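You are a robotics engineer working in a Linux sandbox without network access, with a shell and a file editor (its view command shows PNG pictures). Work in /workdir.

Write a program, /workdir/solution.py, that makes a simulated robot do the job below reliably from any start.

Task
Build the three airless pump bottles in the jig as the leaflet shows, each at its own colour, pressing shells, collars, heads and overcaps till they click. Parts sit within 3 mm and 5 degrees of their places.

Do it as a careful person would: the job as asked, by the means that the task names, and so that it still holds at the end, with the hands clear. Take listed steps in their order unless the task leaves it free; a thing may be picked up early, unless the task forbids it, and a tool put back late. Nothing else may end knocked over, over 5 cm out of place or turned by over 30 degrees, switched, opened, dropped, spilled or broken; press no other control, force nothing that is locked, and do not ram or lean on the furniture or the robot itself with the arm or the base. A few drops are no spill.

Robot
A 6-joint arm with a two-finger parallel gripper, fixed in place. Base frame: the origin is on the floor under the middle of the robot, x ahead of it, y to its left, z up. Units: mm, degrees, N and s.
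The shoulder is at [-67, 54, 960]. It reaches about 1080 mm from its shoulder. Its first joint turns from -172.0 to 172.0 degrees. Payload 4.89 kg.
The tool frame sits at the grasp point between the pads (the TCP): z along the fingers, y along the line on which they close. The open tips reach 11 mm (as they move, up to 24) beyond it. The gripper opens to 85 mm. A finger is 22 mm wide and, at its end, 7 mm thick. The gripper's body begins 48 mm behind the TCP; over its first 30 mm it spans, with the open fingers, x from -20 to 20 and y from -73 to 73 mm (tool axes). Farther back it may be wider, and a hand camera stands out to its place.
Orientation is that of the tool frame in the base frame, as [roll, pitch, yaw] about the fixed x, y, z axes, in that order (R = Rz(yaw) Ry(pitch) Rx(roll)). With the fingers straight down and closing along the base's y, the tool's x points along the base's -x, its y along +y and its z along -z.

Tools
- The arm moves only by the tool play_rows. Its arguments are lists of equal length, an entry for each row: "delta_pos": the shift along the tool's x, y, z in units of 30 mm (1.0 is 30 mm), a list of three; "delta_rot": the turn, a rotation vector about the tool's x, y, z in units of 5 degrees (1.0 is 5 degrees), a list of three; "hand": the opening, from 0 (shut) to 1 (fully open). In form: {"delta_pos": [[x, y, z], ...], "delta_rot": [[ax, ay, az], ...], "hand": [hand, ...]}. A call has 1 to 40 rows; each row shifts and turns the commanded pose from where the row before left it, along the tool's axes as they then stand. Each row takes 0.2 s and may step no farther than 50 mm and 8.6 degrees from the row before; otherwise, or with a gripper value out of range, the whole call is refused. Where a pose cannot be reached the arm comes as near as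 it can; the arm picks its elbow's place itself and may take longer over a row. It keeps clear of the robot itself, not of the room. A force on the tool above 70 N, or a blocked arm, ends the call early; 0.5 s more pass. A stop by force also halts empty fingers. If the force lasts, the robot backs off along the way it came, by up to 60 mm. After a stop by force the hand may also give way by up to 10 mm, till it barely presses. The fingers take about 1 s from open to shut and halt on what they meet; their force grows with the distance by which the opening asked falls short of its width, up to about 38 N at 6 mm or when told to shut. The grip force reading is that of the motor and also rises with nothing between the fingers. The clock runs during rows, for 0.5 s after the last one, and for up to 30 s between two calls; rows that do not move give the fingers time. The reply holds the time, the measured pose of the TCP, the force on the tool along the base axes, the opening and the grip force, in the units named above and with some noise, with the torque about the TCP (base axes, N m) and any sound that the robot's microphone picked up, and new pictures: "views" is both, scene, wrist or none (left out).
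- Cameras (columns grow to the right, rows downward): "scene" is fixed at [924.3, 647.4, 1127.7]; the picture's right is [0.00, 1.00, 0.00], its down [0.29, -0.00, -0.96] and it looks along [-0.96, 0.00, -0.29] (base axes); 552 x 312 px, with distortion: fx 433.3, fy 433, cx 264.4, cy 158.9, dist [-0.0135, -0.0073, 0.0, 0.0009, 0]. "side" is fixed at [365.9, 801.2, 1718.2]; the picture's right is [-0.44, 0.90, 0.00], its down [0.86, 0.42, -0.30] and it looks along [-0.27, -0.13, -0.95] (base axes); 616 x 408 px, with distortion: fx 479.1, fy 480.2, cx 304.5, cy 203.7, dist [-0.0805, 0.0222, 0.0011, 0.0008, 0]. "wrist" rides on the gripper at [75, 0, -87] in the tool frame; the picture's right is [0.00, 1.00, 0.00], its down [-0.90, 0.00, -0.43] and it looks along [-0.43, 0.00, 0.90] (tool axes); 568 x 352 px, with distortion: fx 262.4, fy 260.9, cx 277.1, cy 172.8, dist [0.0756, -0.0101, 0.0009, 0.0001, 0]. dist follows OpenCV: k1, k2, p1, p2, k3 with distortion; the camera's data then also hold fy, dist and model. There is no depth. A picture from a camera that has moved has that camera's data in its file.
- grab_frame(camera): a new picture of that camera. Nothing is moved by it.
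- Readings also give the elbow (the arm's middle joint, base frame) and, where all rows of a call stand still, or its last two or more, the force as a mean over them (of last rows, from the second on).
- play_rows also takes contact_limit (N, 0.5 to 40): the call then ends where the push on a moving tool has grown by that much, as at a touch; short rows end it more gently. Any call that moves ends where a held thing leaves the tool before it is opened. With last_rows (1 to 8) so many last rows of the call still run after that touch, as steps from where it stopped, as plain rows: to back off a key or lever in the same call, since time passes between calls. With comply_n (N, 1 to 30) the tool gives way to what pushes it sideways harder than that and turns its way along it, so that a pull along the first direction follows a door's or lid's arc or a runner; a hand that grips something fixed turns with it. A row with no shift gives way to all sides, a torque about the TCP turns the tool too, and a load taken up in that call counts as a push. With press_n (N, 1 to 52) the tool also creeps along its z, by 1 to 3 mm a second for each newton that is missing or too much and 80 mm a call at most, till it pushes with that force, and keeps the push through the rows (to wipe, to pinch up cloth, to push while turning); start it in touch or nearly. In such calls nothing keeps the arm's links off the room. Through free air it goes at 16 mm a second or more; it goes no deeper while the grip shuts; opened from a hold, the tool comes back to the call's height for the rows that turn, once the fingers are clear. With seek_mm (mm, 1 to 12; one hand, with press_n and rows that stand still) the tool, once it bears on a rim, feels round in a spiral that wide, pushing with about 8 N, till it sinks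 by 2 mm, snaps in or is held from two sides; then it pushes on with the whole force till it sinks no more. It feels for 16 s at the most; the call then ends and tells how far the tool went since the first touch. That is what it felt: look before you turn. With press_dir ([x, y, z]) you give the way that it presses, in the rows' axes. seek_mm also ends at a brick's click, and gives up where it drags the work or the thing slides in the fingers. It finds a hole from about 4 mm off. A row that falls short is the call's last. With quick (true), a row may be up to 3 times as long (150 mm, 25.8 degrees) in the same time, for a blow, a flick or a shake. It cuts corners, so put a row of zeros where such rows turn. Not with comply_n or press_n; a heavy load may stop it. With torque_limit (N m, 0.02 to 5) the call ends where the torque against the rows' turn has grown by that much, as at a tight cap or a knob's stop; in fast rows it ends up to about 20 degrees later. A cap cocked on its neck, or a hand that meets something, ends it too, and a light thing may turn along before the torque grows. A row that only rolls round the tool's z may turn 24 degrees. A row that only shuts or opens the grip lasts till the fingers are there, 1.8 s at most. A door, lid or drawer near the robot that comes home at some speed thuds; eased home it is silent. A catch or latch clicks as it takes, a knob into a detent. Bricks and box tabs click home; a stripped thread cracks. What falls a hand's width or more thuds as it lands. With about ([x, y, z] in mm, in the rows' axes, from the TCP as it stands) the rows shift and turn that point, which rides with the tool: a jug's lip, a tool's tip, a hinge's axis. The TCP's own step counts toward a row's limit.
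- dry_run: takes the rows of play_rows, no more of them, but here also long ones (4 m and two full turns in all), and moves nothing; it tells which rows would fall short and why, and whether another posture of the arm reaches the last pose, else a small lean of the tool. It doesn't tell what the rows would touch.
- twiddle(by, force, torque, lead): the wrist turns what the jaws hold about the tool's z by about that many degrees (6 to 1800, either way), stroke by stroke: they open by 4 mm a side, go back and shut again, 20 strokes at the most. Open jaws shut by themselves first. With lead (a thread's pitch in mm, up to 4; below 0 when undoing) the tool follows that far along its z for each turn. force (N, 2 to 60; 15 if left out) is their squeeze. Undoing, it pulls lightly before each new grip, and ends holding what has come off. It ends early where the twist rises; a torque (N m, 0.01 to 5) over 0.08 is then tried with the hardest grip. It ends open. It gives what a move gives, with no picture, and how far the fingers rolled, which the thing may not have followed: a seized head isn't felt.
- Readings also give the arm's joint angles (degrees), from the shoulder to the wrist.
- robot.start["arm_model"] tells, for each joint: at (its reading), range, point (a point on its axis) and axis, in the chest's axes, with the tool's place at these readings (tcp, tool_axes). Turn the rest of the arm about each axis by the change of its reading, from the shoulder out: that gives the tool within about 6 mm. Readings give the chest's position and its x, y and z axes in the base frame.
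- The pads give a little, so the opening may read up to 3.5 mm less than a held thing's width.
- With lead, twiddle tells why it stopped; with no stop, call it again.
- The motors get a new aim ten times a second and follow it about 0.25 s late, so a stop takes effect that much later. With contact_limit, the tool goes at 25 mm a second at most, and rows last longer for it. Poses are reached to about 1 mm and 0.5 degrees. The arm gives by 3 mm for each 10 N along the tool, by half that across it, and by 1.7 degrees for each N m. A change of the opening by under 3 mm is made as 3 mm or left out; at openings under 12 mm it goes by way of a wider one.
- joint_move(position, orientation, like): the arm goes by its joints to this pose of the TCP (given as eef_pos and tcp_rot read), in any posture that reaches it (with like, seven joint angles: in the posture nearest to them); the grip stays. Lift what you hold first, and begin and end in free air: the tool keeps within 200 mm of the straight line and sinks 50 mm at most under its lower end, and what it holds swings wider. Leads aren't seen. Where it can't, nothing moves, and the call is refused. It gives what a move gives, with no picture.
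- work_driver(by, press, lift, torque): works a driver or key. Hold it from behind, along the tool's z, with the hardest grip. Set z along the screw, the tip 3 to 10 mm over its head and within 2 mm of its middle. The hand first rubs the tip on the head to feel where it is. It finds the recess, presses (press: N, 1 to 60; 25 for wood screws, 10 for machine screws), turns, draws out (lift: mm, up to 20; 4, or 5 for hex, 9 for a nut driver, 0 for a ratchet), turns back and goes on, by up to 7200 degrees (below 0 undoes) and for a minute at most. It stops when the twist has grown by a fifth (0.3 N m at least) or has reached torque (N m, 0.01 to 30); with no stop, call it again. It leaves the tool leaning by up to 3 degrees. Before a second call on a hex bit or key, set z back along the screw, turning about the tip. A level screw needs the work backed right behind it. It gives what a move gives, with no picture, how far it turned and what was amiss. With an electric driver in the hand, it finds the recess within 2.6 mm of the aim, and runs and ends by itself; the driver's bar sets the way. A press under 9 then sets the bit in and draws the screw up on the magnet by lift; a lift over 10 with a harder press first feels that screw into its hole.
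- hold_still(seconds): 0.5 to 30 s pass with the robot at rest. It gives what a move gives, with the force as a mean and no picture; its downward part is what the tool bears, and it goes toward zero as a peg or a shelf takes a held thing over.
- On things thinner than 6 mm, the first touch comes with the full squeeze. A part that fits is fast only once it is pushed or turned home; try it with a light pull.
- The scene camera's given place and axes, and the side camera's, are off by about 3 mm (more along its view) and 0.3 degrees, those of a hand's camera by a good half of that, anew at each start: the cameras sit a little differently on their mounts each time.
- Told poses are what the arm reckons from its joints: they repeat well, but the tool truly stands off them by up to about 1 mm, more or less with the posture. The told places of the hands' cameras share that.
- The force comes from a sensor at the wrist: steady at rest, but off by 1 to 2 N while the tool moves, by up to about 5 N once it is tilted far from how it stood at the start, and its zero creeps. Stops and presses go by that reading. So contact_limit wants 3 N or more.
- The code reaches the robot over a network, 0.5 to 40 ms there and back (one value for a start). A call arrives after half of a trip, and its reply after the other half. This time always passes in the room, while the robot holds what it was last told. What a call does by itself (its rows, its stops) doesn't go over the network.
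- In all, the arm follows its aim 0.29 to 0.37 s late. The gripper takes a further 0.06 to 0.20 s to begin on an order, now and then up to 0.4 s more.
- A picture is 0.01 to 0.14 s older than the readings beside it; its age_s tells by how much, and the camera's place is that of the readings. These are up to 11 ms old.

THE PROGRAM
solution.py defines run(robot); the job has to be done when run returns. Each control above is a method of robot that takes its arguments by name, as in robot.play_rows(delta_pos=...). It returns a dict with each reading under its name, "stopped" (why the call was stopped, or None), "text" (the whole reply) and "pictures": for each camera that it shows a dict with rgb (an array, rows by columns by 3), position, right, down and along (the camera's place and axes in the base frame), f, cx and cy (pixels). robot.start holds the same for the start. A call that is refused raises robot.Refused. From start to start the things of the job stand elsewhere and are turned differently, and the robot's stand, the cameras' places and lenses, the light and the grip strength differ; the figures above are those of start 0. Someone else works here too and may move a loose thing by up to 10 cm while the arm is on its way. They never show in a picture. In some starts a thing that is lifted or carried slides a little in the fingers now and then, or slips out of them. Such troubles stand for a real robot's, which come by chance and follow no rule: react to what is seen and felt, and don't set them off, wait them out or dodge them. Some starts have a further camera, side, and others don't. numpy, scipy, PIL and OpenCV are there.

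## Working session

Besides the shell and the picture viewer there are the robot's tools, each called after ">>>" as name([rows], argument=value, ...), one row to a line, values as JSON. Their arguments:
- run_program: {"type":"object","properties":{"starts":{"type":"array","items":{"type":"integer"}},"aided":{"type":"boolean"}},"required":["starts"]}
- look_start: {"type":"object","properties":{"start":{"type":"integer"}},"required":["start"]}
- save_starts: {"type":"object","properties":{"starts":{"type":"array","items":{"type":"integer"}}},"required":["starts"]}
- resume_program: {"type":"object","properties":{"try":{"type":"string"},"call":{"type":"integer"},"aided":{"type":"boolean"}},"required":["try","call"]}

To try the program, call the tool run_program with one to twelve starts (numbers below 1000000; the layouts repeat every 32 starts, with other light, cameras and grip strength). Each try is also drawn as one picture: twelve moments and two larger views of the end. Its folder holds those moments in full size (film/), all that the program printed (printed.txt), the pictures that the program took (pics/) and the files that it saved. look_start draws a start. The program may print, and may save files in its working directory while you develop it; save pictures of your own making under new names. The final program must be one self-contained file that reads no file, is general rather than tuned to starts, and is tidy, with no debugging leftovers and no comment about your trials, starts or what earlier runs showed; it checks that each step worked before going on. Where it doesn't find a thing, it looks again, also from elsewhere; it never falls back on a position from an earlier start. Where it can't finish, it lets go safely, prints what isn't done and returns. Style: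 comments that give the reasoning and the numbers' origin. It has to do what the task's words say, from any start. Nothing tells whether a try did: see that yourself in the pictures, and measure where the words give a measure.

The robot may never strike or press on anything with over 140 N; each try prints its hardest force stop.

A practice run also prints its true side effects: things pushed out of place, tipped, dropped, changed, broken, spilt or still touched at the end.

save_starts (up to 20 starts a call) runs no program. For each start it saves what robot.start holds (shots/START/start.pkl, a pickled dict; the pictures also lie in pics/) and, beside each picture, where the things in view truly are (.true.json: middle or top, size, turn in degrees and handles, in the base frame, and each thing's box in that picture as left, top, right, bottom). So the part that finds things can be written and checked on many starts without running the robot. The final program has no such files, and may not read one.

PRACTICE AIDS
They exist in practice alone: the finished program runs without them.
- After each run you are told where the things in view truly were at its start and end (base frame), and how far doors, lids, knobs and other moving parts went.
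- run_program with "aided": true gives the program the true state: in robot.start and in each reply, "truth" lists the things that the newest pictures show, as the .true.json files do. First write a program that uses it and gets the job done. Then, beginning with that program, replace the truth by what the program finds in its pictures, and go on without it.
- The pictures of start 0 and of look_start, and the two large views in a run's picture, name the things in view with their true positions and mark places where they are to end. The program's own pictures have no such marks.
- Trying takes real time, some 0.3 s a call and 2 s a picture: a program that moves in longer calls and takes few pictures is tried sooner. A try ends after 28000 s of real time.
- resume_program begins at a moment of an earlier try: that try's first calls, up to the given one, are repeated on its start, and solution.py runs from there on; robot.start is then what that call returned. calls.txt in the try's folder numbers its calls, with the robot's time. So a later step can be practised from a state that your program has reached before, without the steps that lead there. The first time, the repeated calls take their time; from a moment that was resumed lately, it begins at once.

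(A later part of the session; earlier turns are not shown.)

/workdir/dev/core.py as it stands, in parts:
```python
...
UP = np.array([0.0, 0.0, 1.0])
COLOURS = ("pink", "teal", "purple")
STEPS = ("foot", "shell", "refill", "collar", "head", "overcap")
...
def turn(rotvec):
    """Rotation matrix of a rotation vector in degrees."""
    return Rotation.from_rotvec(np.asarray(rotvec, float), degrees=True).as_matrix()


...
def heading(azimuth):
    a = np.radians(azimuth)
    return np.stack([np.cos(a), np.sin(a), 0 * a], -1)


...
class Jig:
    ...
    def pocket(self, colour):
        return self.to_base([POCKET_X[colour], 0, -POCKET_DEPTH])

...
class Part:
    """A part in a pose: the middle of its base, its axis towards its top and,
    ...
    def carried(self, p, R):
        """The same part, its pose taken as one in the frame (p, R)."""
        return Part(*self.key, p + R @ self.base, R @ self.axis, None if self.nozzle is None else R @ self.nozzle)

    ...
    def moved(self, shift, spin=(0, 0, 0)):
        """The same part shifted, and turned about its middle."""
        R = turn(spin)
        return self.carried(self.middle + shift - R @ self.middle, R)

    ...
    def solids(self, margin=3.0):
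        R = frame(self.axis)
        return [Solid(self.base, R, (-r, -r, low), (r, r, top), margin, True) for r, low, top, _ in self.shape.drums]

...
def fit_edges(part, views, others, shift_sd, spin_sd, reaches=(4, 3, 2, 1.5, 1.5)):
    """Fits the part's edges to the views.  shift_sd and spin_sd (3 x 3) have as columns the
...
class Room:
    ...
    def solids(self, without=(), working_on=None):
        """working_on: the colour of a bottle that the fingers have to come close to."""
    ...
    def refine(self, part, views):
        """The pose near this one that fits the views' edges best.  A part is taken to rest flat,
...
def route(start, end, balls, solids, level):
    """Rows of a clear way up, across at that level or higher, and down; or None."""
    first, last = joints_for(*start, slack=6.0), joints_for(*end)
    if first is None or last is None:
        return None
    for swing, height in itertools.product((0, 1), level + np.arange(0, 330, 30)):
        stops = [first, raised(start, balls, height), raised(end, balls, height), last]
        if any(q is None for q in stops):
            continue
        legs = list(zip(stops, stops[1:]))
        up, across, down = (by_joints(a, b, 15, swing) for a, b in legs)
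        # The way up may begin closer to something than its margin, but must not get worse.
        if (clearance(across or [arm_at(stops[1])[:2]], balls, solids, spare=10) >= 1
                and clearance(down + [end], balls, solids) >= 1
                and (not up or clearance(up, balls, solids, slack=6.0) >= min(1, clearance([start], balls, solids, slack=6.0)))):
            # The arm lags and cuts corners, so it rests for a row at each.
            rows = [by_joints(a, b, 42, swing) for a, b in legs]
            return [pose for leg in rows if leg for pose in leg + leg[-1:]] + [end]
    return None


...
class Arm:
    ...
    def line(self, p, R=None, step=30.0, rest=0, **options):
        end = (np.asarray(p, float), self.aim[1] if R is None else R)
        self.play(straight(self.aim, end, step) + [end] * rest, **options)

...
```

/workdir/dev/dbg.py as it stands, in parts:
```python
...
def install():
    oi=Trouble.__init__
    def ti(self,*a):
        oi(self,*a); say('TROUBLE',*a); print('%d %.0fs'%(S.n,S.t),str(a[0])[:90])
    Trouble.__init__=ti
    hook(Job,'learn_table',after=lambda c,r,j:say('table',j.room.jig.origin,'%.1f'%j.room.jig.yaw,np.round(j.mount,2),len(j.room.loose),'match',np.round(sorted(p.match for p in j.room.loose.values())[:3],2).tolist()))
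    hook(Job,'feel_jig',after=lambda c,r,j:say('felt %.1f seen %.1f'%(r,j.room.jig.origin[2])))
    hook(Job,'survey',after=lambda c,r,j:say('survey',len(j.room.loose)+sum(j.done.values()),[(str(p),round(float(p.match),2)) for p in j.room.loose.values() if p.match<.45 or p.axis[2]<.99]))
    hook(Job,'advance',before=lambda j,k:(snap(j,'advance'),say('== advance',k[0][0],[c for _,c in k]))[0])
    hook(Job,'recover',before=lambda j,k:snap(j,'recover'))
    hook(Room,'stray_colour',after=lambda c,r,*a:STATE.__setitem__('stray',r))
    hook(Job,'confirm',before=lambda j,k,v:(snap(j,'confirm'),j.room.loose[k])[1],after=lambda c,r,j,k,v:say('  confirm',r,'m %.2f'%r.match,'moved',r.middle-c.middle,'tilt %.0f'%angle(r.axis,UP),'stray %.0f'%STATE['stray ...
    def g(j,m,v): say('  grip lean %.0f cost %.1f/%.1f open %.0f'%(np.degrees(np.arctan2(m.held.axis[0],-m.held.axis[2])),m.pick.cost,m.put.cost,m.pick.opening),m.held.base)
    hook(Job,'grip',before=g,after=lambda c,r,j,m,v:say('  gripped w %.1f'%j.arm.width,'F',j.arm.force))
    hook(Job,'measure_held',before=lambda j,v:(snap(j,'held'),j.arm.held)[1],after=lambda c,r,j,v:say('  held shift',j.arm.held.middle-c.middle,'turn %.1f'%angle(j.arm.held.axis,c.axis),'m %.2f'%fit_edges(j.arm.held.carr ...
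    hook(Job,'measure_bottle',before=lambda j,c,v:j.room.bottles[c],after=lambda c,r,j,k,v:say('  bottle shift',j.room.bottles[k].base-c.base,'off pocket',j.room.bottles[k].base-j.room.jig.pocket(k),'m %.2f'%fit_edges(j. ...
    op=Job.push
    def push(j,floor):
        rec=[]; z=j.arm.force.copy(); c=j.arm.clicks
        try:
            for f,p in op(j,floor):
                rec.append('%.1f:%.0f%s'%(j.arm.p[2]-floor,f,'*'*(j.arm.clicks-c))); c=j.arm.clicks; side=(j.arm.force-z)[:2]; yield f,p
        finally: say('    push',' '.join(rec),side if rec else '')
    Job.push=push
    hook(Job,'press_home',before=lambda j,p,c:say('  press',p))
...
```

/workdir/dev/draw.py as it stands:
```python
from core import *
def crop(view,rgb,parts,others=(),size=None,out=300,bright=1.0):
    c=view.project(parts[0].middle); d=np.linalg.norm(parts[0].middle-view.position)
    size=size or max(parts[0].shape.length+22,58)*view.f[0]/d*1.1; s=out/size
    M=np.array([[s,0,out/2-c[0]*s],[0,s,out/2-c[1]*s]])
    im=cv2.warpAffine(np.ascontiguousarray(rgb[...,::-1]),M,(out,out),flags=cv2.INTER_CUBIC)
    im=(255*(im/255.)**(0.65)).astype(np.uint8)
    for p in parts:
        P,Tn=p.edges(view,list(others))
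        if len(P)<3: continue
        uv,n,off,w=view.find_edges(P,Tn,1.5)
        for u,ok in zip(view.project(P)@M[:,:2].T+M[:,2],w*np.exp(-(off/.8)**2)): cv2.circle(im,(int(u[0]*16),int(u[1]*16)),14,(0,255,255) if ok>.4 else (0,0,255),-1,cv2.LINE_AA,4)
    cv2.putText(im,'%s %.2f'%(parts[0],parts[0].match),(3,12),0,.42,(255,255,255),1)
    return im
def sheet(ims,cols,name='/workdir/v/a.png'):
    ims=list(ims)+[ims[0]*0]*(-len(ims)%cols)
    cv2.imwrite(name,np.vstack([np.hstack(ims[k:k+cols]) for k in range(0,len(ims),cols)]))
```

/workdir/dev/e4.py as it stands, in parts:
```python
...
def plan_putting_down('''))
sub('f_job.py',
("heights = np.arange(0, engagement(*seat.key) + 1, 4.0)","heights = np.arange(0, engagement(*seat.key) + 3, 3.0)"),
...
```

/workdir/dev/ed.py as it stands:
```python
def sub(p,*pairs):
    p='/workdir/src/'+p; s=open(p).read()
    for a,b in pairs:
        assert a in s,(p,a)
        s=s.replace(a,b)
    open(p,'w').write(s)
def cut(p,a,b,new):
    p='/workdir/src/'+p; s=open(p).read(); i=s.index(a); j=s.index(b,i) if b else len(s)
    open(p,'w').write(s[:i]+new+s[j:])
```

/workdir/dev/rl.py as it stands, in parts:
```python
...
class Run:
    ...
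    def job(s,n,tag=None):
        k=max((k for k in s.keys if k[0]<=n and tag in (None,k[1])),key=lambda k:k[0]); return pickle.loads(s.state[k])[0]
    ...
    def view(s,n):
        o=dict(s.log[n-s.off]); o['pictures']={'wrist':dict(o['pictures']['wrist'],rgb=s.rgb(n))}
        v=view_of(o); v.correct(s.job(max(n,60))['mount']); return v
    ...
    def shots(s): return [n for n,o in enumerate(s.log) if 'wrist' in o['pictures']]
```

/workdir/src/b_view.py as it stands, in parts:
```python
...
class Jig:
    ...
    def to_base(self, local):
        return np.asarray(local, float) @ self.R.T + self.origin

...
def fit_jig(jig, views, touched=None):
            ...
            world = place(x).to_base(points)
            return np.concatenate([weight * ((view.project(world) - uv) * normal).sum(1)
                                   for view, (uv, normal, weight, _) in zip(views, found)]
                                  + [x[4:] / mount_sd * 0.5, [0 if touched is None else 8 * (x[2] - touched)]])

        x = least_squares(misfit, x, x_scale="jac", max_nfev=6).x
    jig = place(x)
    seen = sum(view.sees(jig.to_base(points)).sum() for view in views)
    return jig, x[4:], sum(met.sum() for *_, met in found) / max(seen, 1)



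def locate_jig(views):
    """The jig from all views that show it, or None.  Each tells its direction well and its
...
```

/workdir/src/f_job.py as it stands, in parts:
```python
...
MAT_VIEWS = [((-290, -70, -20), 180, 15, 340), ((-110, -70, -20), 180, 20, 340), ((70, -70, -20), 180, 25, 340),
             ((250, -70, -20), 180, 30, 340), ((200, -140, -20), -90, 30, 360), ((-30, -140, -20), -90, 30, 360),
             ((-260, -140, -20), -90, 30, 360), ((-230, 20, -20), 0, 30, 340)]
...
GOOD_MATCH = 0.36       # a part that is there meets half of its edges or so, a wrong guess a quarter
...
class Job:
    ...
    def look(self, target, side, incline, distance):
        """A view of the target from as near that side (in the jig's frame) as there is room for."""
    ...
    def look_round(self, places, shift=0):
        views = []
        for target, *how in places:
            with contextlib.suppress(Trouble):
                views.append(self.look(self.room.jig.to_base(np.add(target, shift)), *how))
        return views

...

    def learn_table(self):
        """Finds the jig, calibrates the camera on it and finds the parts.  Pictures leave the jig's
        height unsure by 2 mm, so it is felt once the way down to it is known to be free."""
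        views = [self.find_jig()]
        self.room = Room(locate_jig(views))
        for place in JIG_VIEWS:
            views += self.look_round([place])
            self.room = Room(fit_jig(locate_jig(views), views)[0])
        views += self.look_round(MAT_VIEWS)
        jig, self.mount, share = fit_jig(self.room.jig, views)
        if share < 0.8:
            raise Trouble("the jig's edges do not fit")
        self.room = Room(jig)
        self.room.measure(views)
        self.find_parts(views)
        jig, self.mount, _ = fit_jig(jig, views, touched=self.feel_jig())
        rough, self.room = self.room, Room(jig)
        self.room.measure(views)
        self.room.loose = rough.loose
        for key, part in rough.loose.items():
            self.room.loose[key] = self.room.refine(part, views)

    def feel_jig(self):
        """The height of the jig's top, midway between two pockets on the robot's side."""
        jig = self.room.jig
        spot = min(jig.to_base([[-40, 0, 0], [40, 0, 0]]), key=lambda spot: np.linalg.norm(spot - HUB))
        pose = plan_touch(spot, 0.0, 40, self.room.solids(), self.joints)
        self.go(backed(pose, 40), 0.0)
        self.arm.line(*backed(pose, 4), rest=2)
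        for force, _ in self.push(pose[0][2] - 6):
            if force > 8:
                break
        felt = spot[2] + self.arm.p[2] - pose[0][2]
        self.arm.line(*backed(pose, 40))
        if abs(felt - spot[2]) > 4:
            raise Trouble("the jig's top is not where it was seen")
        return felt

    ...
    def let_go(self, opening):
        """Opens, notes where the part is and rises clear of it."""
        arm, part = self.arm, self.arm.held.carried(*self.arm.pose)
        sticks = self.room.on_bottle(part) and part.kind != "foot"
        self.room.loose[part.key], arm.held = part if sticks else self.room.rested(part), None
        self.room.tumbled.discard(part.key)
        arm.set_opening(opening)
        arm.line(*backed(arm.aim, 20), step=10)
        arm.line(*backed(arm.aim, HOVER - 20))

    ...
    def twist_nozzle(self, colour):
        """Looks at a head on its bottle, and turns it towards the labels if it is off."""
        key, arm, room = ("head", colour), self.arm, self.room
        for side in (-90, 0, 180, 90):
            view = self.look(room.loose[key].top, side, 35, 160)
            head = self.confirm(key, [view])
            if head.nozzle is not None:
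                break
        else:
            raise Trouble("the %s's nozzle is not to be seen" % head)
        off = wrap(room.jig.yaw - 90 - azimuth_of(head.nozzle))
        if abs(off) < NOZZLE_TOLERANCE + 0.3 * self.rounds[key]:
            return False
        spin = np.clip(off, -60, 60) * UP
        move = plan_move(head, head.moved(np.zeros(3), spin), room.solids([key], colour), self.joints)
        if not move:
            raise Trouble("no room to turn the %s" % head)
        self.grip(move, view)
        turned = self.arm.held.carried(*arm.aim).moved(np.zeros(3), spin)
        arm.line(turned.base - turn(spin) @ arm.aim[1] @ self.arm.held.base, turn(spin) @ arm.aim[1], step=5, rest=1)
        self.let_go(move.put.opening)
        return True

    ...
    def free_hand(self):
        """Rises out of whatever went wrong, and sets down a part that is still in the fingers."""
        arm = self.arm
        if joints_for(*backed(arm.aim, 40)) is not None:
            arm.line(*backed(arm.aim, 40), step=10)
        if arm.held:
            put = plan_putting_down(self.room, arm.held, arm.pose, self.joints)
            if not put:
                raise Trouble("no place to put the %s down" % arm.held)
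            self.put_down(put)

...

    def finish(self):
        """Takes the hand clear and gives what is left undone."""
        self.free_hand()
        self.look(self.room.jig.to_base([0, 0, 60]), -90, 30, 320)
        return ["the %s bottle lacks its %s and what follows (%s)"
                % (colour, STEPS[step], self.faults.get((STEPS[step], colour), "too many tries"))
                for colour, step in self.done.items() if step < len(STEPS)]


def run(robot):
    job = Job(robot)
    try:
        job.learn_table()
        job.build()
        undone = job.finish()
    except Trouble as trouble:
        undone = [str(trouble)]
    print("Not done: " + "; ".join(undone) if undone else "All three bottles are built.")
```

View /workdir/runs/017_start57/film.png

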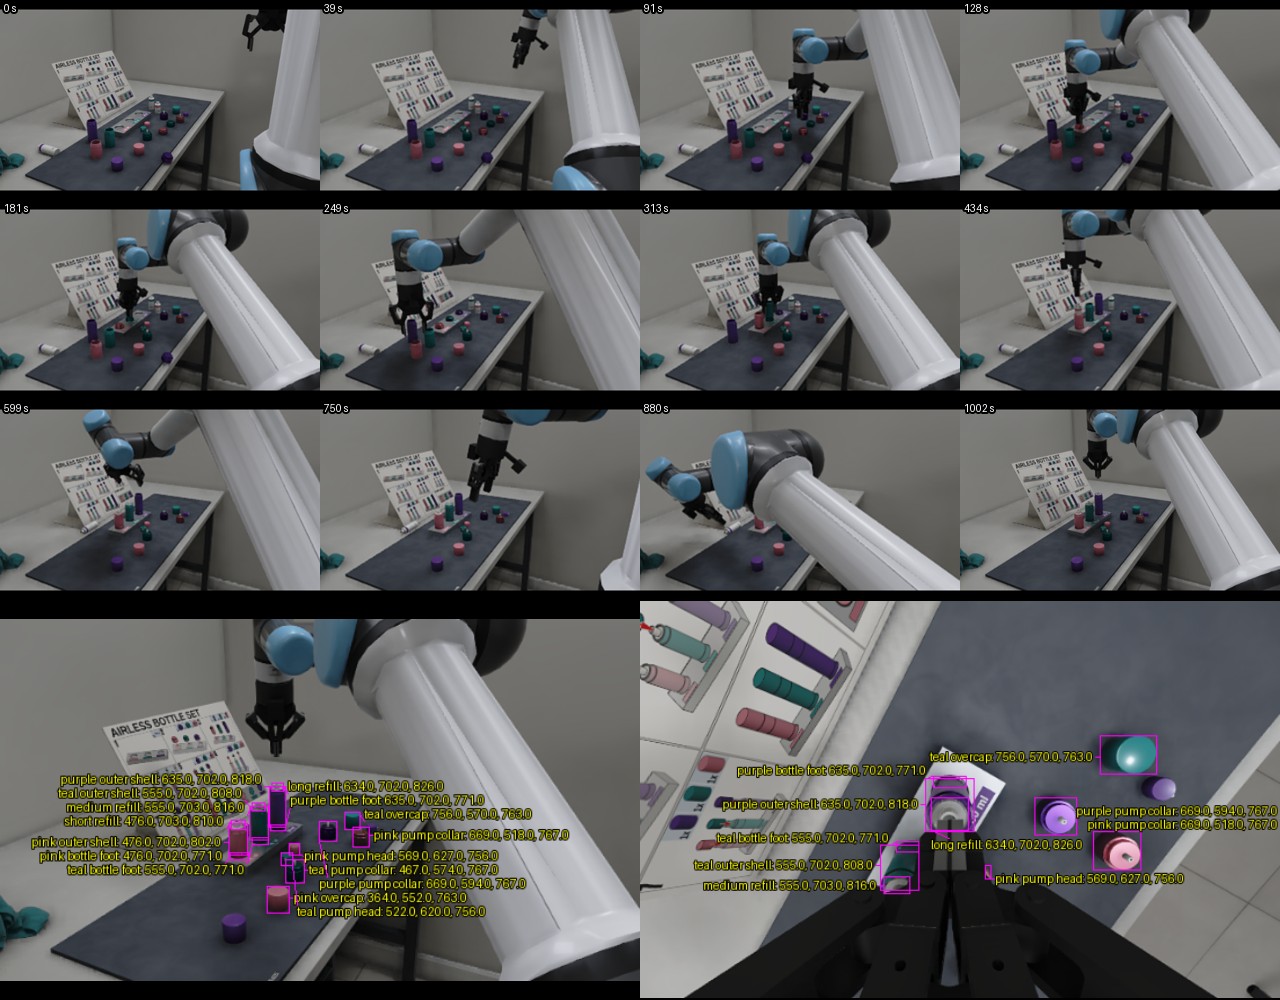

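```bash
cd /workdir; cat dev/ed.py dev/rl.py; cat dev/build.sh
```

```text
def sub(p,*pairs):
    p='/workdir/src/'+p; s=open(p).read()
    for a,b in pairs:
        assert a in s,(p,a)
        s=s.replace(a,b)
    open(p,'w').write(s)
def cut(p,a,b,new):
    p='/workdir/src/'+p; s=open(p).read(); i=s.index(a); j=s.index(b,i) if b else len(s)
    open(p,'w').write(s[:i]+new+s[j:])
"""replay helpers for whole runs"""
from data import *
from draw import *
class Run:
    def __init__(s,d):
        s.d=d=d if d.startswith('/') else '/workdir/runs/'+d
        s.log=pickle.load(open(d+'/log.pkl','rb')); s.state=pickle.load(open(d+'/state.pkl','rb'))
        s.keys=[k for k in s.state if isinstance(k,tuple)]; s.off=0
    def job(s,n,tag=None):
        k=max((k for k in s.keys if k[0]<=n and tag in (None,k[1])),key=lambda k:k[0]); return pickle.loads(s.state[k])[0]
    def rgb(s,n): return cv2.imread(sorted(glob.glob(s.d+'/pics/*_wrist.png'),key=lambda f:int(f.split('/')[-1][:-10]))[s.shots().index(n-s.off)])[...,::-1]
    def view(s,n):
        o=dict(s.log[n-s.off]); o['pictures']={'wrist':dict(o['pictures']['wrist'],rgb=s.rgb(n))}
        v=view_of(o); v.correct(s.job(max(n,60))['mount']); return v
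    def truth(s,n): return {key_of(t['name']):t for t in s.log[n-s.off].get('truth',[])}
    def shots(s): return [n for n,o in enumerate(s.log) if 'wrist' in o['pictures']]
#!/bin/bash
cd /workdir; cat src/[a-y]_*.py > dev/core.py
```

```bash
cd /workdir/dev; cat > t_fin.py <<'E'
from rl import *
import glob
for d in sorted(glob.glob('/workdir/runs/016_*')):
    r=Run(d); n=r.shots()[-1]; j=r.job(n); v=r.view(n); room=j['room']; out=[]
    for c in COLOURS:
        b=Part('built overcap',c,room.jig.pocket(c),UP)
        f=lambda b:fit_edges(b,[v],room.solids([room.bottles[c].key,('overcap',c)])[1:],np.diag([1.5,1.5,0.5]),np.eye(3)*0.5)
        out.append('%s done %d m %.2f off %.2f'%(c,j['done'][c],f(b).match,f(b.moved(room.jig.R@[0,-20,0])).match))
    print(d[-7:],out)
E
python3 t_fin.py
```

```text
start31 ['pink done 6 m 0.64 off 0.15', 'teal done 6 m 0.69 off 0.24', 'purple done 5 m 0.72 off 0.16']
start36 ['pink done 6 m 0.67 off 0.10', 'teal done 6 m 0.67 off 0.27', 'purple done 5 m 0.64 off 0.15']
start43 ['pink done 6 m 0.72 off 0.09', 'teal done 6 m 0.69 off 0.24', 'purple done 5 m 0.73 off 0.09']
start48 ['pink done 6 m 0.71 off 0.10', 'teal done 6 m 0.68 off 0.25', 'purple done 5 m 0.76 off 0.11']
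start52 ['pink done 6 m 0.57 off 0.06', 'teal done 5 m 0.48 off 0.22', 'purple done 6 m 0.57 off 0.10']
start57 ['pink done 6 m 0.60 off 0.09', 'teal done 5 m 0.57 off 0.24', 'purple done 2 m 0.34 off 0.13']
start59 ['pink done 6 m 0.74 off 0.08', 'teal done 6 m 0.69 off 0.21', 'purple done 5 m 0.72 off 0.16']
start61 ['pink done 6 m 0.61 off 0.10', 'teal done 5 m 0.60 off 0.26', 'purple done 4 m 0.28 off 0.12']
```

```bash
cd /workdir/dev; python3 - <<'E'
from ed import *
sub('b_view.py',("/ max(seen, 1)\n\n\n\n","/ max(seen, 1)\n\n\n"))
sub('f_job.py',
('''    def learn_table(self):
        """Finds the jig''','''    def learn_table(self, shift):
        """Finds the jig'''),
('''            views += self.look_round([place])
''','''            views += self.look_round([place], shift)
'''),
('''        views += self.look_round(MAT_VIEWS)
        jig, self.mount, share''','''        views += self.look_round(MAT_VIEWS, shift)
        jig, self.mount, share'''),
('''    def feel_jig(self):''','''    def begin(self):
        """Learns the table; if that fails, twice more from slightly other places."""
        for shift in (0, 30 * heading(45)):
            with contextlib.suppress(Trouble):
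                return self.learn_table(shift)
            self.mount = np.zeros(6)
        self.learn_table(30 * heading(225))

    def feel_jig(self):'''),
('''        job.learn_table()
''','''        job.begin()
'''),
('''        turned = self.arm.held.carried(*arm.aim).moved(np.zeros(3), spin)
        arm.line(turned.base - turn(spin) @ arm.aim[1] @ self.arm.held.base,''','''        turned = arm.held.carried(*arm.aim).moved(np.zeros(3), spin)
        arm.line(turned.base - turn(spin) @ arm.aim[1] @ arm.held.base,'''),
('''arm, part = self.arm, self.arm.held.carried(*self.arm.pose)
        sticks''','''arm = self.arm
        part = arm.held.carried(*arm.pose)
        sticks'''),
)
cut('f_job.py','    def finish(self):','def run(robot):','''    def finish(self):
        """Takes the hand clear, looks the bottles over and gives what is left undone."""
        self.free_hand()
        room, undone = self.room, []
        view = self.look(room.jig.to_base([0, 0, 60]), -90, 30, 320)
        for colour, step in self.done.items():
            if step < len(STEPS):
                fault = self.faults.get((STEPS[step], colour), "too many tries")
                undone.append("the %s bottle lacks its %s and what follows (%s)" % (colour, STEPS[step], fault))
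            elif room.refine(room.bottles[colour], [view]).match < GOOD_MATCH:
                undone.append("the %s bottle is not seen standing whole in its pocket" % colour)
        return undone


''')
E
sed -i "s/after=lambda c,r,j:say('table'/after=lambda c,r,j,sh:say('table'/" dbg.py
bash build.sh; cat > t_fin.py <<'E'
from rl import *
import glob
for d in sorted(glob.glob('/workdir/runs/016_*')):
    r=Run(d); n=r.shots()[-1]; j=r.job(n); v=r.view(n); room=j['room']; out=[]
    for c in COLOURS:
        room.loose.pop(('overcap',c),None)
        room.bottles[c]=Part('built overcap',c,room.bottles[c].base,UP)
    print(d[-7:],['%.2f'%room.refine(room.bottles[c],[v]).match for c in COLOURS])
E
python3 t_fin.py; cd ..; printf "import sys\nsys.path.insert(0,'/workdir/dev')\nfrom dbg import run\n" > solution.py
```

```text
start31 ['0.63', '0.69', '0.72']
start36 ['0.67', '0.69', '0.64']
start43 ['0.72', '0.69', '0.73']
start48 ['0.71', '0.69', '0.77']
start52 ['0.57', '0.48', '0.57']
start57 ['0.60', '0.56', '0.47']
start59 ['0.74', '0.69', '0.72']
start61 ['0.61', '0.59', '0.45']
```

```bash
cd /workdir/dev; python3 - <<'E'
from ed import *
sub('f_job.py',
('''            elif room.refine(room.bottles[colour], [view]).match < GOOD_MATCH:
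                undone''','''                continue
            bottle = room.bottles[colour]
            fit = fit_edges(bottle, [view], room.solids([bottle.key])[1:], np.diag([1.5, 1.5, 0.5]), np.eye(3) * 0.5)
            if fit.match < GOOD_MATCH:
                undone'''))
E
bash build.sh; python3 -c "import core"
```

```text
(no output)
```

>>> run_program(starts=[65,66,67,69,70,71,72,73], aided=true)

```text
start 65: the program ran to its end; ended at 1323 s after 985 calls; force stops 0; side effects: none; picture: runs/018_start65/film.png
truly, at the start (base frame, mm): pink bottle foot middle [522.0, -297.0, 759.0], turned -141.0 degrees; short refill middle [474.0, -552.0, 776.0], turned -12.0 degrees; teal bottle foot middle [651.0, -508.0, 759.0], turned 138.0 degrees; medium refill middle [496.0, -630.0, 782.0], turned -135.0 degrees; purple bottle foot middle [607.0, -139.0, 759.0], turned 150.0 degrees; long refill middle [838.0, -211.0, 792.0], turned -2.0 degrees; pink outer shell middle [755.0, -253.0, 766.0], turned -17.0 degrees; pink pump collar middle [388.0, -415.0, 767.0], turned -135.0 degrees; pink pump head middle [460.0, -414.0, 756.0], turned -179.0 degrees; pink overcap middle [657.0, -254.0, 763.0], turned -135.0 degrees; teal outer shell middle [687.0, -308.0, 766.0], turned 60.0 degrees; teal pump collar middle [579.0, -248.0, 767.0], turned -53.0 degrees; teal pump head middle [550.0, -393.0, 756.0], turned -20.0 degrees; teal overcap middle [388.0, -523.0, 763.0], turned -135.0 degrees; purple outer shell middle [801.0, -323.0, 766.0], turned -73.0 degrees; purple pump collar middle [442.0, -469.0, 767.0], turned -135.0 degrees
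truly, at the end (base frame, mm): pink bottle foot middle [656.0, -409.0, 771.0], turned -114.0 degrees; short refill middle [656.0, -409.0, 810.0], turned 20.0 degrees; teal bottle foot middle [599.0, -465.0, 771.0], turned 116.0 degrees; medium refill middle [600.0, -466.0, 816.0], turned -157.0 degrees; purple bottle foot middle [543.0, -522.0, 771.0], turned 102.0 degrees; long refill middle [543.0, -523.0, 826.0], turned -63.0 degrees; pink outer shell middle [656.0, -409.0, 802.0], turned -116.0 degrees; pink pump collar middle [656.0, -409.0, 839.0], turned -135.0 degrees; pink pump head middle [656.0, -409.0, 860.0], turned -134.0 degrees; pink overcap middle [656.0, -409.0, 858.0], turned -165.0 degrees; teal outer shell middle [599.0, -465.0, 808.0], turned 177.0 degrees; teal pump collar middle [599.0, -465.0, 851.0], turned -91.0 degrees; teal pump head middle [599.0, -465.0, 872.0], turned -134.0 degrees; teal overcap middle [599.0, -465.0, 870.0], turned -135.0 degrees; purple outer shell middle [543.0, -522.0, 818.0], turned -160.0 degrees; purple pump collar middle [543.0, -522.0, 871.0], turned -150.0 degrees
26 49s the jig's edges do not fit
72 157s the fingers missed the pink foot
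637 883s the pink head is not where it was
776 1063s the pink head has not clicked
All three bottles are built.

start 66: the program ran to its end; ended at 1205 s after 880 calls; force stops 0; side effects: none; picture: runs/018_start66/film.png
truly, at the start (base frame, mm): pink bottle foot middle [108.0, 599.0, 759.0], turned -65.0 degrees; short refill middle [114.0, 879.0, 776.0], turned 142.0 degrees; teal bottle foot middle [168.0, 687.0, 759.0], turned -58.0 degrees; medium refill middle [172.0, 865.0, 782.0], turned -86.0 degrees; purple bottle foot middle [121.0, 479.0, 757.0], turned 16.0 degrees; long refill middle [-8.0, 462.0, 792.0], turned -150.0 degrees; pink outer shell middle [-128.0, 556.0, 766.0], turned 154.0 degrees; pink pump collar middle [257.0, 682.0, 767.0], turned 179.0 degrees; pink pump head middle [120.0, 724.0, 756.0], turned 112.0 degrees; pink overcap middle [4.0, 559.0, 763.0], turned 177.0 degrees; teal outer shell middle [-74.0, 590.0, 780.0], turned 45.0 degrees; teal pump collar middle [33.0, 621.0, 767.0], turned 160.0 degrees; teal pump head middle [125.0, 655.0, 756.0], turned -157.0 degrees; teal overcap middle [268.0, 808.0, 763.0], turned 26.0 degrees; purple outer shell middle [-147.0, 621.0, 766.0], turned -37.0 degrees; purple pump collar middle [194.0, 752.0, 767.0], turned 45.0 degrees
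truly, at the end (base frame, mm): pink bottle foot middle [-19.0, 692.0, 771.0], turned -66.0 degrees; short refill middle [-19.0, 692.0, 810.0], turned 157.0 degrees; teal bottle foot middle [37.0, 748.0, 771.0], turned -88.0 degrees; medium refill middle [38.0, 749.0, 816.0], turned -146.0 degrees; purple bottle foot middle [94.0, 805.0, 771.0], turned 26.0 degrees; long refill middle [94.0, 805.0, 826.0], turned 165.0 degrees; pink outer shell middle [-19.0, 692.0, 802.0], turned -39.0 degrees; pink pump collar middle [-19.0, 692.0, 839.0], turned 179.0 degrees; pink pump head middle [-19.0, 692.0, 860.0], turned 47.0 degrees; pink overcap middle [-19.0, 692.0, 859.0], turned 162.0 degrees; teal outer shell middle [37.0, 748.0, 808.0], turned -30.0 degrees; teal pump collar middle [37.0, 748.0, 851.0], turned 145.0 degrees; teal pump head middle [37.0, 748.0, 872.0], turned 46.0 degrees; teal overcap middle [37.0, 748.0, 870.0], turned 27.0 degrees; purple outer shell middle [94.0, 805.0, 818.0], turned -123.0 degrees; purple pump collar middle [94.0, 805.0, 871.0], turned 45.0 degrees
113 203s something has moved near the purple foot
399 608s the purple refill has slid too far in the fingers
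All three bottles are built.

start 67: the program ran to its end; ended at 1352 s after 938 calls; force stops 0; side effects: none; picture: runs/018_start67/film.png
truly, at the start (base frame, mm): pink bottle foot middle [176.0, 626.0, 759.0], turned 45.0 degrees; short refill middle [-6.0, 793.0, 776.0], turned -178.0 degrees; teal bottle foot middle [223.0, 699.0, 759.0], turned -54.0 degrees; medium refill middle [120.0, 946.0, 782.0], turned 69.0 degrees; purple bottle foot middle [126.0, 511.0, 759.0], turned -125.0 degrees; long refill middle [-43.0, 452.0, 792.0], turned -86.0 degrees; pink outer shell middle [-167.0, 543.0, 766.0], turned -9.0 degrees; pink pump collar middle [284.0, 733.0, 767.0], turned 45.0 degrees; pink pump head middle [152.0, 754.0, 756.0], turned 138.0 degrees; pink overcap middle [15.0, 572.0, 763.0], turned 45.0 degrees; teal outer shell middle [-39.0, 626.0, 780.0], turned 45.0 degrees; teal pump collar middle [42.0, 620.0, 767.0], turned -122.0 degrees; teal pump head middle [132.0, 647.0, 756.0], turned 108.0 degrees; teal overcap middle [279.0, 887.0, 763.0], turned -28.0 degrees; purple outer shell middle [-99.0, 658.0, 766.0], turned -47.0 degrees; purple pump collar middle [225.0, 816.0, 767.0], turned -27.0 degrees
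truly, at the end (base frame, mm): pink bottle foot middle [17.0, 727.0, 771.0], turned 45.0 degrees; short refill middle [17.0, 728.0, 810.0], turned 167.0 degrees; teal bottle foot middle [73.0, 784.0, 771.0], turned -58.0 degrees; medium refill middle [73.0, 785.0, 816.0], turned 171.0 degrees; purple bottle foot middle [130.0, 841.0, 771.0], turned -79.0 degrees; long refill middle [130.0, 841.0, 826.0], turned -161.0 degrees; pink outer shell middle [17.0, 727.0, 802.0], turned -145.0 degrees; pink pump collar middle [17.0, 727.0, 839.0], turned 60.0 degrees; pink pump head middle [17.0, 727.0, 860.0], turned 47.0 degrees; pink overcap middle [17.0, 727.0, 858.0], turned 15.0 degrees; teal outer shell middle [73.0, 784.0, 808.0], turned 57.0 degrees; teal pump collar middle [73.0, 784.0, 851.0], turned -109.0 degrees; teal pump head middle [73.0, 784.0, 872.0], turned 45.0 degrees; teal overcap middle [73.0, 784.0, 870.0], turned 17.0 degrees; purple outer shell middle [130.0, 841.0, 818.0], turned -19.0 degrees; purple pump collar middle [130.0, 841.0, 871.0], turned -42.0 degrees
190 307s something has moved near the teal shell
584 834s stopped in row 7: the force on the tool changed by as much as was asked; the commanded pos
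709 1016s stopped in row 8: the force on the tool changed by as much as was asked; the commanded pos
751 1092s stopped in row 8: the force on the tool changed by as much as was asked; the commanded pos
All three bottles are built.

start 69: the program ran to its end; ended at 1182 s after 911 calls; force stops 0; side effects: none; picture: runs/018_start69/film.png
truly, at the start (base frame, mm): pink bottle foot middle [637.0, -166.0, 759.0], turned -135.0 degrees; short refill middle [777.0, -378.0, 776.0], turned -107.0 degrees; teal bottle foot middle [578.0, -206.0, 759.0], turned 122.0 degrees; medium refill middle [706.0, -478.0, 782.0], turned -127.0 degrees; purple bottle foot middle [848.0, 37.0, 759.0], turned 12.0 degrees; long refill middle [991.0, -150.0, 792.0], turned 176.0 degrees; pink outer shell middle [869.0, -92.0, 766.0], turned 70.0 degrees; pink pump collar middle [530.0, -274.0, 767.0], turned -135.0 degrees; pink pump head middle [637.0, -274.0, 756.0], turned -135.0 degrees; pink overcap middle [779.0, -107.0, 763.0], turned -85.0 degrees; teal outer shell middle [856.0, -210.0, 766.0], turned -29.0 degrees; teal pump collar middle [745.0, -166.0, 767.0], turned -135.0 degrees; teal pump head middle [656.0, -232.0, 756.0], turned 111.0 degrees; teal overcap middle [541.0, -375.0, 763.0], turned -55.0 degrees; purple outer shell middle [924.0, -237.0, 766.0], turned -141.0 degrees; purple pump collar middle [587.0, -315.0, 767.0], turned -16.0 degrees
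truly, at the end (base frame, mm): pink bottle foot middle [798.0, -267.0, 771.0], turned -166.0 degrees; short refill middle [799.0, -267.0, 810.0], turned -93.0 degrees; teal bottle foot middle [741.0, -324.0, 771.0], turned 97.0 degrees; medium refill middle [742.0, -325.0, 816.0], turned -124.0 degrees; purple bottle foot middle [684.0, -380.0, 771.0], turned -61.0 degrees; long refill middle [685.0, -381.0, 826.0], turned 68.0 degrees; pink outer shell middle [798.0, -267.0, 802.0], turned -99.0 degrees; pink pump collar middle [798.0, -267.0, 839.0], turned -166.0 degrees; pink pump head middle [798.0, -267.0, 860.0], turned -138.0 degrees; pink overcap middle [798.0, -267.0, 858.0], turned -101.0 degrees; teal outer shell middle [741.0, -324.0, 808.0], turned -124.0 degrees; teal pump collar middle [741.0, -324.0, 851.0], turned -150.0 degrees; teal pump head middle [741.0, -324.0, 872.0], turned -135.0 degrees; teal overcap middle [741.0, -324.0, 870.0], turned -70.0 degrees; purple outer shell middle [685.0, -380.0, 818.0], turned -144.0 degrees; purple pump collar middle [685.0, -380.0, 871.0], turned -34.0 degrees
All three bottles are built.

start 70: the program ran to its end; ended at 1638 s after 925 calls; force stops 0; side effects: none; picture: runs/018_start70/film.png
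truly, at the start (base frame, mm): pink bottle foot middle [516.0, 615.0, 759.0], turned 1.0 degrees; short refill middle [676.0, 769.0, 776.0], turned -150.0 degrees; teal bottle foot middle [576.0, 539.0, 759.0], turned 133.0 degrees; medium refill middle [727.0, 706.0, 782.0], turned 26.0 degrees; purple bottle foot middle [378.0, 491.0, 759.0], turned 133.0 degrees; long refill middle [194.0, 606.0, 792.0], turned -162.0 degrees; pink outer shell middle [237.0, 695.0, 766.0], turned 4.0 degrees; pink pump collar middle [669.0, 518.0, 767.0], turned 0.0 degrees; pink pump head middle [611.0, 612.0, 756.0], turned 178.0 degrees; pink overcap middle [365.0, 594.0, 763.0], turned 0.0 degrees; teal outer shell middle [390.0, 673.0, 766.0], turned -164.0 degrees; teal pump collar middle [421.0, 597.0, 767.0], turned 112.0 degrees; teal pump head middle [512.0, 569.0, 756.0], turned -105.0 degrees; teal overcap middle [755.0, 591.0, 763.0], turned -83.0 degrees; purple outer shell middle [322.0, 754.0, 766.0], turned -31.0 degrees; purple pump collar middle [697.0, 595.0, 767.0], turned 104.0 degrees
truly, at the end (base frame, mm): pink bottle foot middle [476.0, 702.0, 771.0], turned 70.0 degrees; short refill middle [676.0, 769.0, 776.0], turned -150.0 degrees; teal bottle foot middle [556.0, 702.0, 771.0], turned 123.0 degrees; medium refill middle [556.0, 702.0, 816.0], turned 46.0 degrees; purple bottle foot middle [636.0, 701.0, 771.0], turned 89.0 degrees; long refill middle [636.0, 701.0, 826.0], turned 168.0 degrees; pink outer shell middle [476.0, 702.0, 802.0], turned 0.0 degrees; pink pump collar middle [669.0, 518.0, 767.0], turned 0.0 degrees; pink pump head middle [611.0, 612.0, 756.0], turned 178.0 degrees; pink overcap middle [365.0, 594.0, 763.0], turned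 0.0 degrees; teal outer shell middle [556.0, 702.0, 808.0], turned -64.0 degrees; teal pump collar middle [556.0, 702.0, 851.0], turned -95.0 degrees; teal pump head middle [556.0, 702.0, 872.0], turned 1.0 degrees; teal overcap middle [556.0, 702.0, 870.0], turned -68.0 degrees; purple outer shell middle [636.0, 701.0, 818.0], turned -83.0 degrees; purple pump collar middle [636.0, 702.0, 871.0], turned 119.0 degrees
40 105s the fingers missed the pink foot
409 615s no way to grip it
428 675s no way to grip it
447 740s no way to grip it
466 805s no way to grip it
485 870s no way to grip it
504 934s no way to grip it
524 1000s no way to grip it
543 1065s no way to grip it
575 1159s the teal collar slipped out
695 1349s the teal collar is not where it was
Not done: the pink bottle lacks its refill and what follows (no way to grip it)

start 71: the program ran to its end; ended at 1541 s after 1076 calls; force stops 0; side effects: none; picture: runs/018_start71/film.png
truly, at the start (base frame, mm): pink bottle foot middle [125.0, 575.0, 759.0], turned -171.0 degrees; short refill middle [20.0, 843.0, 776.0], turned -126.0 degrees; teal bottle foot middle [-25.0, 793.0, 759.0], turned -169.0 degrees; medium refill middle [131.0, 879.0, 782.0], turned -145.0 degrees; purple bottle foot middle [56.0, 430.0, 759.0], turned -84.0 degrees; long refill middle [-121.0, 411.0, 792.0], turned 45.0 degrees; pink outer shell middle [-167.0, 508.0, 766.0], turned -69.0 degrees; pink pump collar middle [251.0, 671.0, 767.0], turned -145.0 degrees; pink pump head middle [141.0, 698.0, 756.0], turned 45.0 degrees; pink overcap middle [-18.0, 484.0, 763.0], turned 128.0 degrees; teal outer shell middle [-48.0, 593.0, 766.0], turned 178.0 degrees; teal pump collar middle [50.0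, 545.0, 767.0], turned -172.0 degrees; teal pump head middle [87.0, 644.0, 756.0], turned 45.0 degrees; teal overcap middle [248.0, 805.0, 763.0], turned 45.0 degrees; purple outer shell middle [-150.0, 595.0, 766.0], turned -155.0 degrees; purple pump collar middle [194.0, 752.0, 767.0], turned 45.0 degrees
truly, at the end (base frame, mm): pink bottle foot middle [-19.0, 692.0, 771.0], turned -125.0 degrees; short refill middle [-19.0, 693.0, 810.0], turned -142.0 degrees; teal bottle foot middle [37.0, 748.0, 771.0], turned -152.0 degrees; medium refill middle [37.0, 748.0, 816.0], turned -158.0 degrees; purple bottle foot middle [94.0, 805.0, 771.0], turned -33.0 degrees; long refill middle [94.0, 806.0, 826.0], turned 94.0 degrees; pink outer shell middle [-19.0, 692.0, 802.0], turned -15.0 degrees; pink pump collar middle [-19.0, 692.0, 839.0], turned -146.0 degrees; pink pump head middle [-19.0, 692.0, 860.0], turned 45.0 degrees; pink overcap middle [-19.0, 692.0, 858.0], turned 152.0 degrees; teal outer shell middle [37.0, 748.0, 808.0], turned -147.0 degrees; teal pump collar middle [37.0, 748.0, 851.0], turned -167.0 degrees; teal pump head middle [37.0, 748.0, 872.0], turned 45.0 degrees; teal overcap middle [37.0, 748.0, 870.0], turned 45.0 degrees; purple outer shell middle [94.0, 805.0, 818.0], turned -44.0 degrees; purple pump collar middle [94.0, 805.0, 871.0], turned 51.0 degrees
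46 112s the pink foot slipped out
171 323s something has moved near the pink shell
520 783s the teal collar slipped out
665 969s the teal collar does not go in
900 1284s the pink overcap slipped out
All three bottles are built.

start 72: the program ran to its end; ended at 1390 s after 1031 calls; force stops 0; side effects: none; picture: runs/018_start72/film.png
truly, at the start (base frame, mm): pink bottle foot middle [668.0, 33.0, 759.0], turned -90.0 degrees; short refill middle [867.0, -214.0, 776.0], turned 36.0 degrees; teal bottle foot middle [668.0, -43.0, 759.0], turned -90.0 degrees; medium refill middle [930.0, -171.0, 782.0], turned -57.0 degrees; purple bottle foot middle [649.0, 288.0, 759.0], turned 140.0 degrees; long refill middle [746.0, 351.0, 792.0], turned 163.0 degrees; pink outer shell middle [833.0, 313.0, 766.0], turned 80.0 degrees; pink pump collar middle [668.0, -119.0, 767.0], turned -90.0 degrees; pink pump head middle [743.0, -64.0, 756.0], turned 41.0 degrees; pink overcap middle [737.0, 191.0, 763.0], turned 85.0 degrees; teal outer shell middle [820.0, 185.0, 780.0], turned -90.0 degrees; teal pump collar middle [726.0, 114.0, 767.0], turned 122.0 degrees; teal pump head middle [717.0, 35.0, 756.0], turned 135.0 degrees; teal overcap middle [789.0, -190.0, 763.0], turned -170.0 degrees; purple outer shell middle [924.0, 236.0, 766.0], turned -48.0 degrees; purple pump collar middle [744.0, -119.0, 767.0], turned -90.0 degrees
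truly, at the end (base frame, mm): pink bottle foot middle [853.0, 75.0, 771.0], turned -120.0 degrees; short refill middle [854.0, 75.0, 810.0], turned 5.0 degrees; teal bottle foot middle [853.0, -5.0, 771.0], turned -118.0 degrees; medium refill middle [854.0, -5.0, 816.0], turned -36.0 degrees; purple bottle foot middle [853.0, -85.0, 771.0], turned 87.0 degrees; long refill middle [853.0, -85.0, 826.0], turned 111.0 degrees; pink outer shell middle [853.0, 75.0, 802.0], turned -60.0 degrees; pink pump collar middle [853.0, 75.0, 839.0], turned -31.0 degrees; pink pump head middle [853.0, 75.0, 860.0], turned -89.0 degrees; pink overcap middle [853.0, 75.0, 858.0], turned 55.0 degrees; teal outer shell middle [853.0, -5.0, 808.0], turned -130.0 degrees; teal pump collar middle [853.0, -5.0, 851.0], turned 97.0 degrees; teal pump head middle [853.0, -5.0, 872.0], turned -88.0 degrees; teal overcap middle [853.0, -5.0, 870.0], turned -161.0 degrees; purple outer shell middle [853.0, -85.0, 818.0], turned 7.0 degrees; purple pump collar middle [853.0, -85.0, 871.0], turned -97.0 degrees
283 435s the purple shell is not where it was
308 496s stopped in row 8: the force on the tool changed by as much as was asked; the commanded pos
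643 909s the purple collar did not stay in its place
All three bottles are built.

start 73: the program ran to its end; ended at 1504 s after 1020 calls; force stops 0; side effects: none; picture: runs/018_start73/film.png
truly, at the start (base frame, mm): pink bottle foot middle [506.0, 299.0, 759.0], turned -76.0 degrees; short refill middle [777.0, 491.0, 776.0], turned -44.0 degrees; teal bottle foot middle [576.0, 346.0, 759.0], turned -86.0 degrees; medium refill middle [710.0, 581.0, 782.0], turned 39.0 degrees; purple bottle foot middle [230.0, 319.0, 759.0], turned 31.0 degrees; long refill middle [371.0, 333.0, 792.0], turned 58.0 degrees; pink outer shell middle [208.0, 449.0, 766.0], turned -164.0 degrees; pink pump collar middle [652.0, 328.0, 767.0], turned 124.0 degrees; pink pump head middle [591.0, 427.0, 756.0], turned 42.0 degrees; pink overcap middle [342.0, 423.0, 763.0], turned 83.0 degrees; teal outer shell middle [388.0, 489.0, 766.0], turned 28.0 degrees; teal pump collar middle [407.0, 419.0, 767.0], turned 153.0 degrees; teal pump head middle [510.0, 404.0, 756.0], turned 2.0 degrees; teal overcap middle [739.0, 411.0, 763.0], turned -141.0 degrees; purple outer shell middle [310.0, 530.0, 766.0], turned 48.0 degrees; purple pump collar middle [654.0, 410.0, 767.0], turned -16.0 degrees
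truly, at the end (base frame, mm): pink bottle foot middle [476.0, 502.0, 771.0], turned -75.0 degrees; short refill middle [477.0, 503.0, 810.0], turned -87.0 degrees; teal bottle foot middle [555.0, 503.0, 771.0], turned -82.0 degrees; medium refill middle [556.0, 503.0, 816.0], turned 101.0 degrees; purple bottle foot middle [636.0, 502.0, 771.0], turned -44.0 degrees; long refill middle [636.0, 503.0, 826.0], turned -49.0 degrees; pink outer shell middle [476.0, 502.0, 802.0], turned -58.0 degrees; pink pump collar middle [476.0, 502.0, 839.0], turned 142.0 degrees; pink pump head middle [476.0, 502.0, 860.0], turned -1.0 degrees; pink overcap middle [476.0, 502.0, 858.0], turned 53.0 degrees; teal outer shell middle [555.0, 503.0, 808.0], turned -158.0 degrees; teal pump collar middle [555.0, 503.0, 851.0], turned 119.0 degrees; teal pump head middle [556.0, 503.0, 872.0], turned 1.0 degrees; teal overcap middle [556.0, 503.0, 870.0], turned -140.0 degrees; purple outer shell middle [636.0, 502.0, 818.0], turned -101.0 degrees; purple pump collar middle [636.0, 502.0, 871.0], turned -18.0 degrees
189 303s the teal shell is not where it was
395 612s it is not to be seen
552 824s the teal collar is not where it was
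625 945s it is not to be seen
669 1023s the fingers missed the pink head
736 1123s the purple head lies otherwise than planned
All three bottles are built.
```

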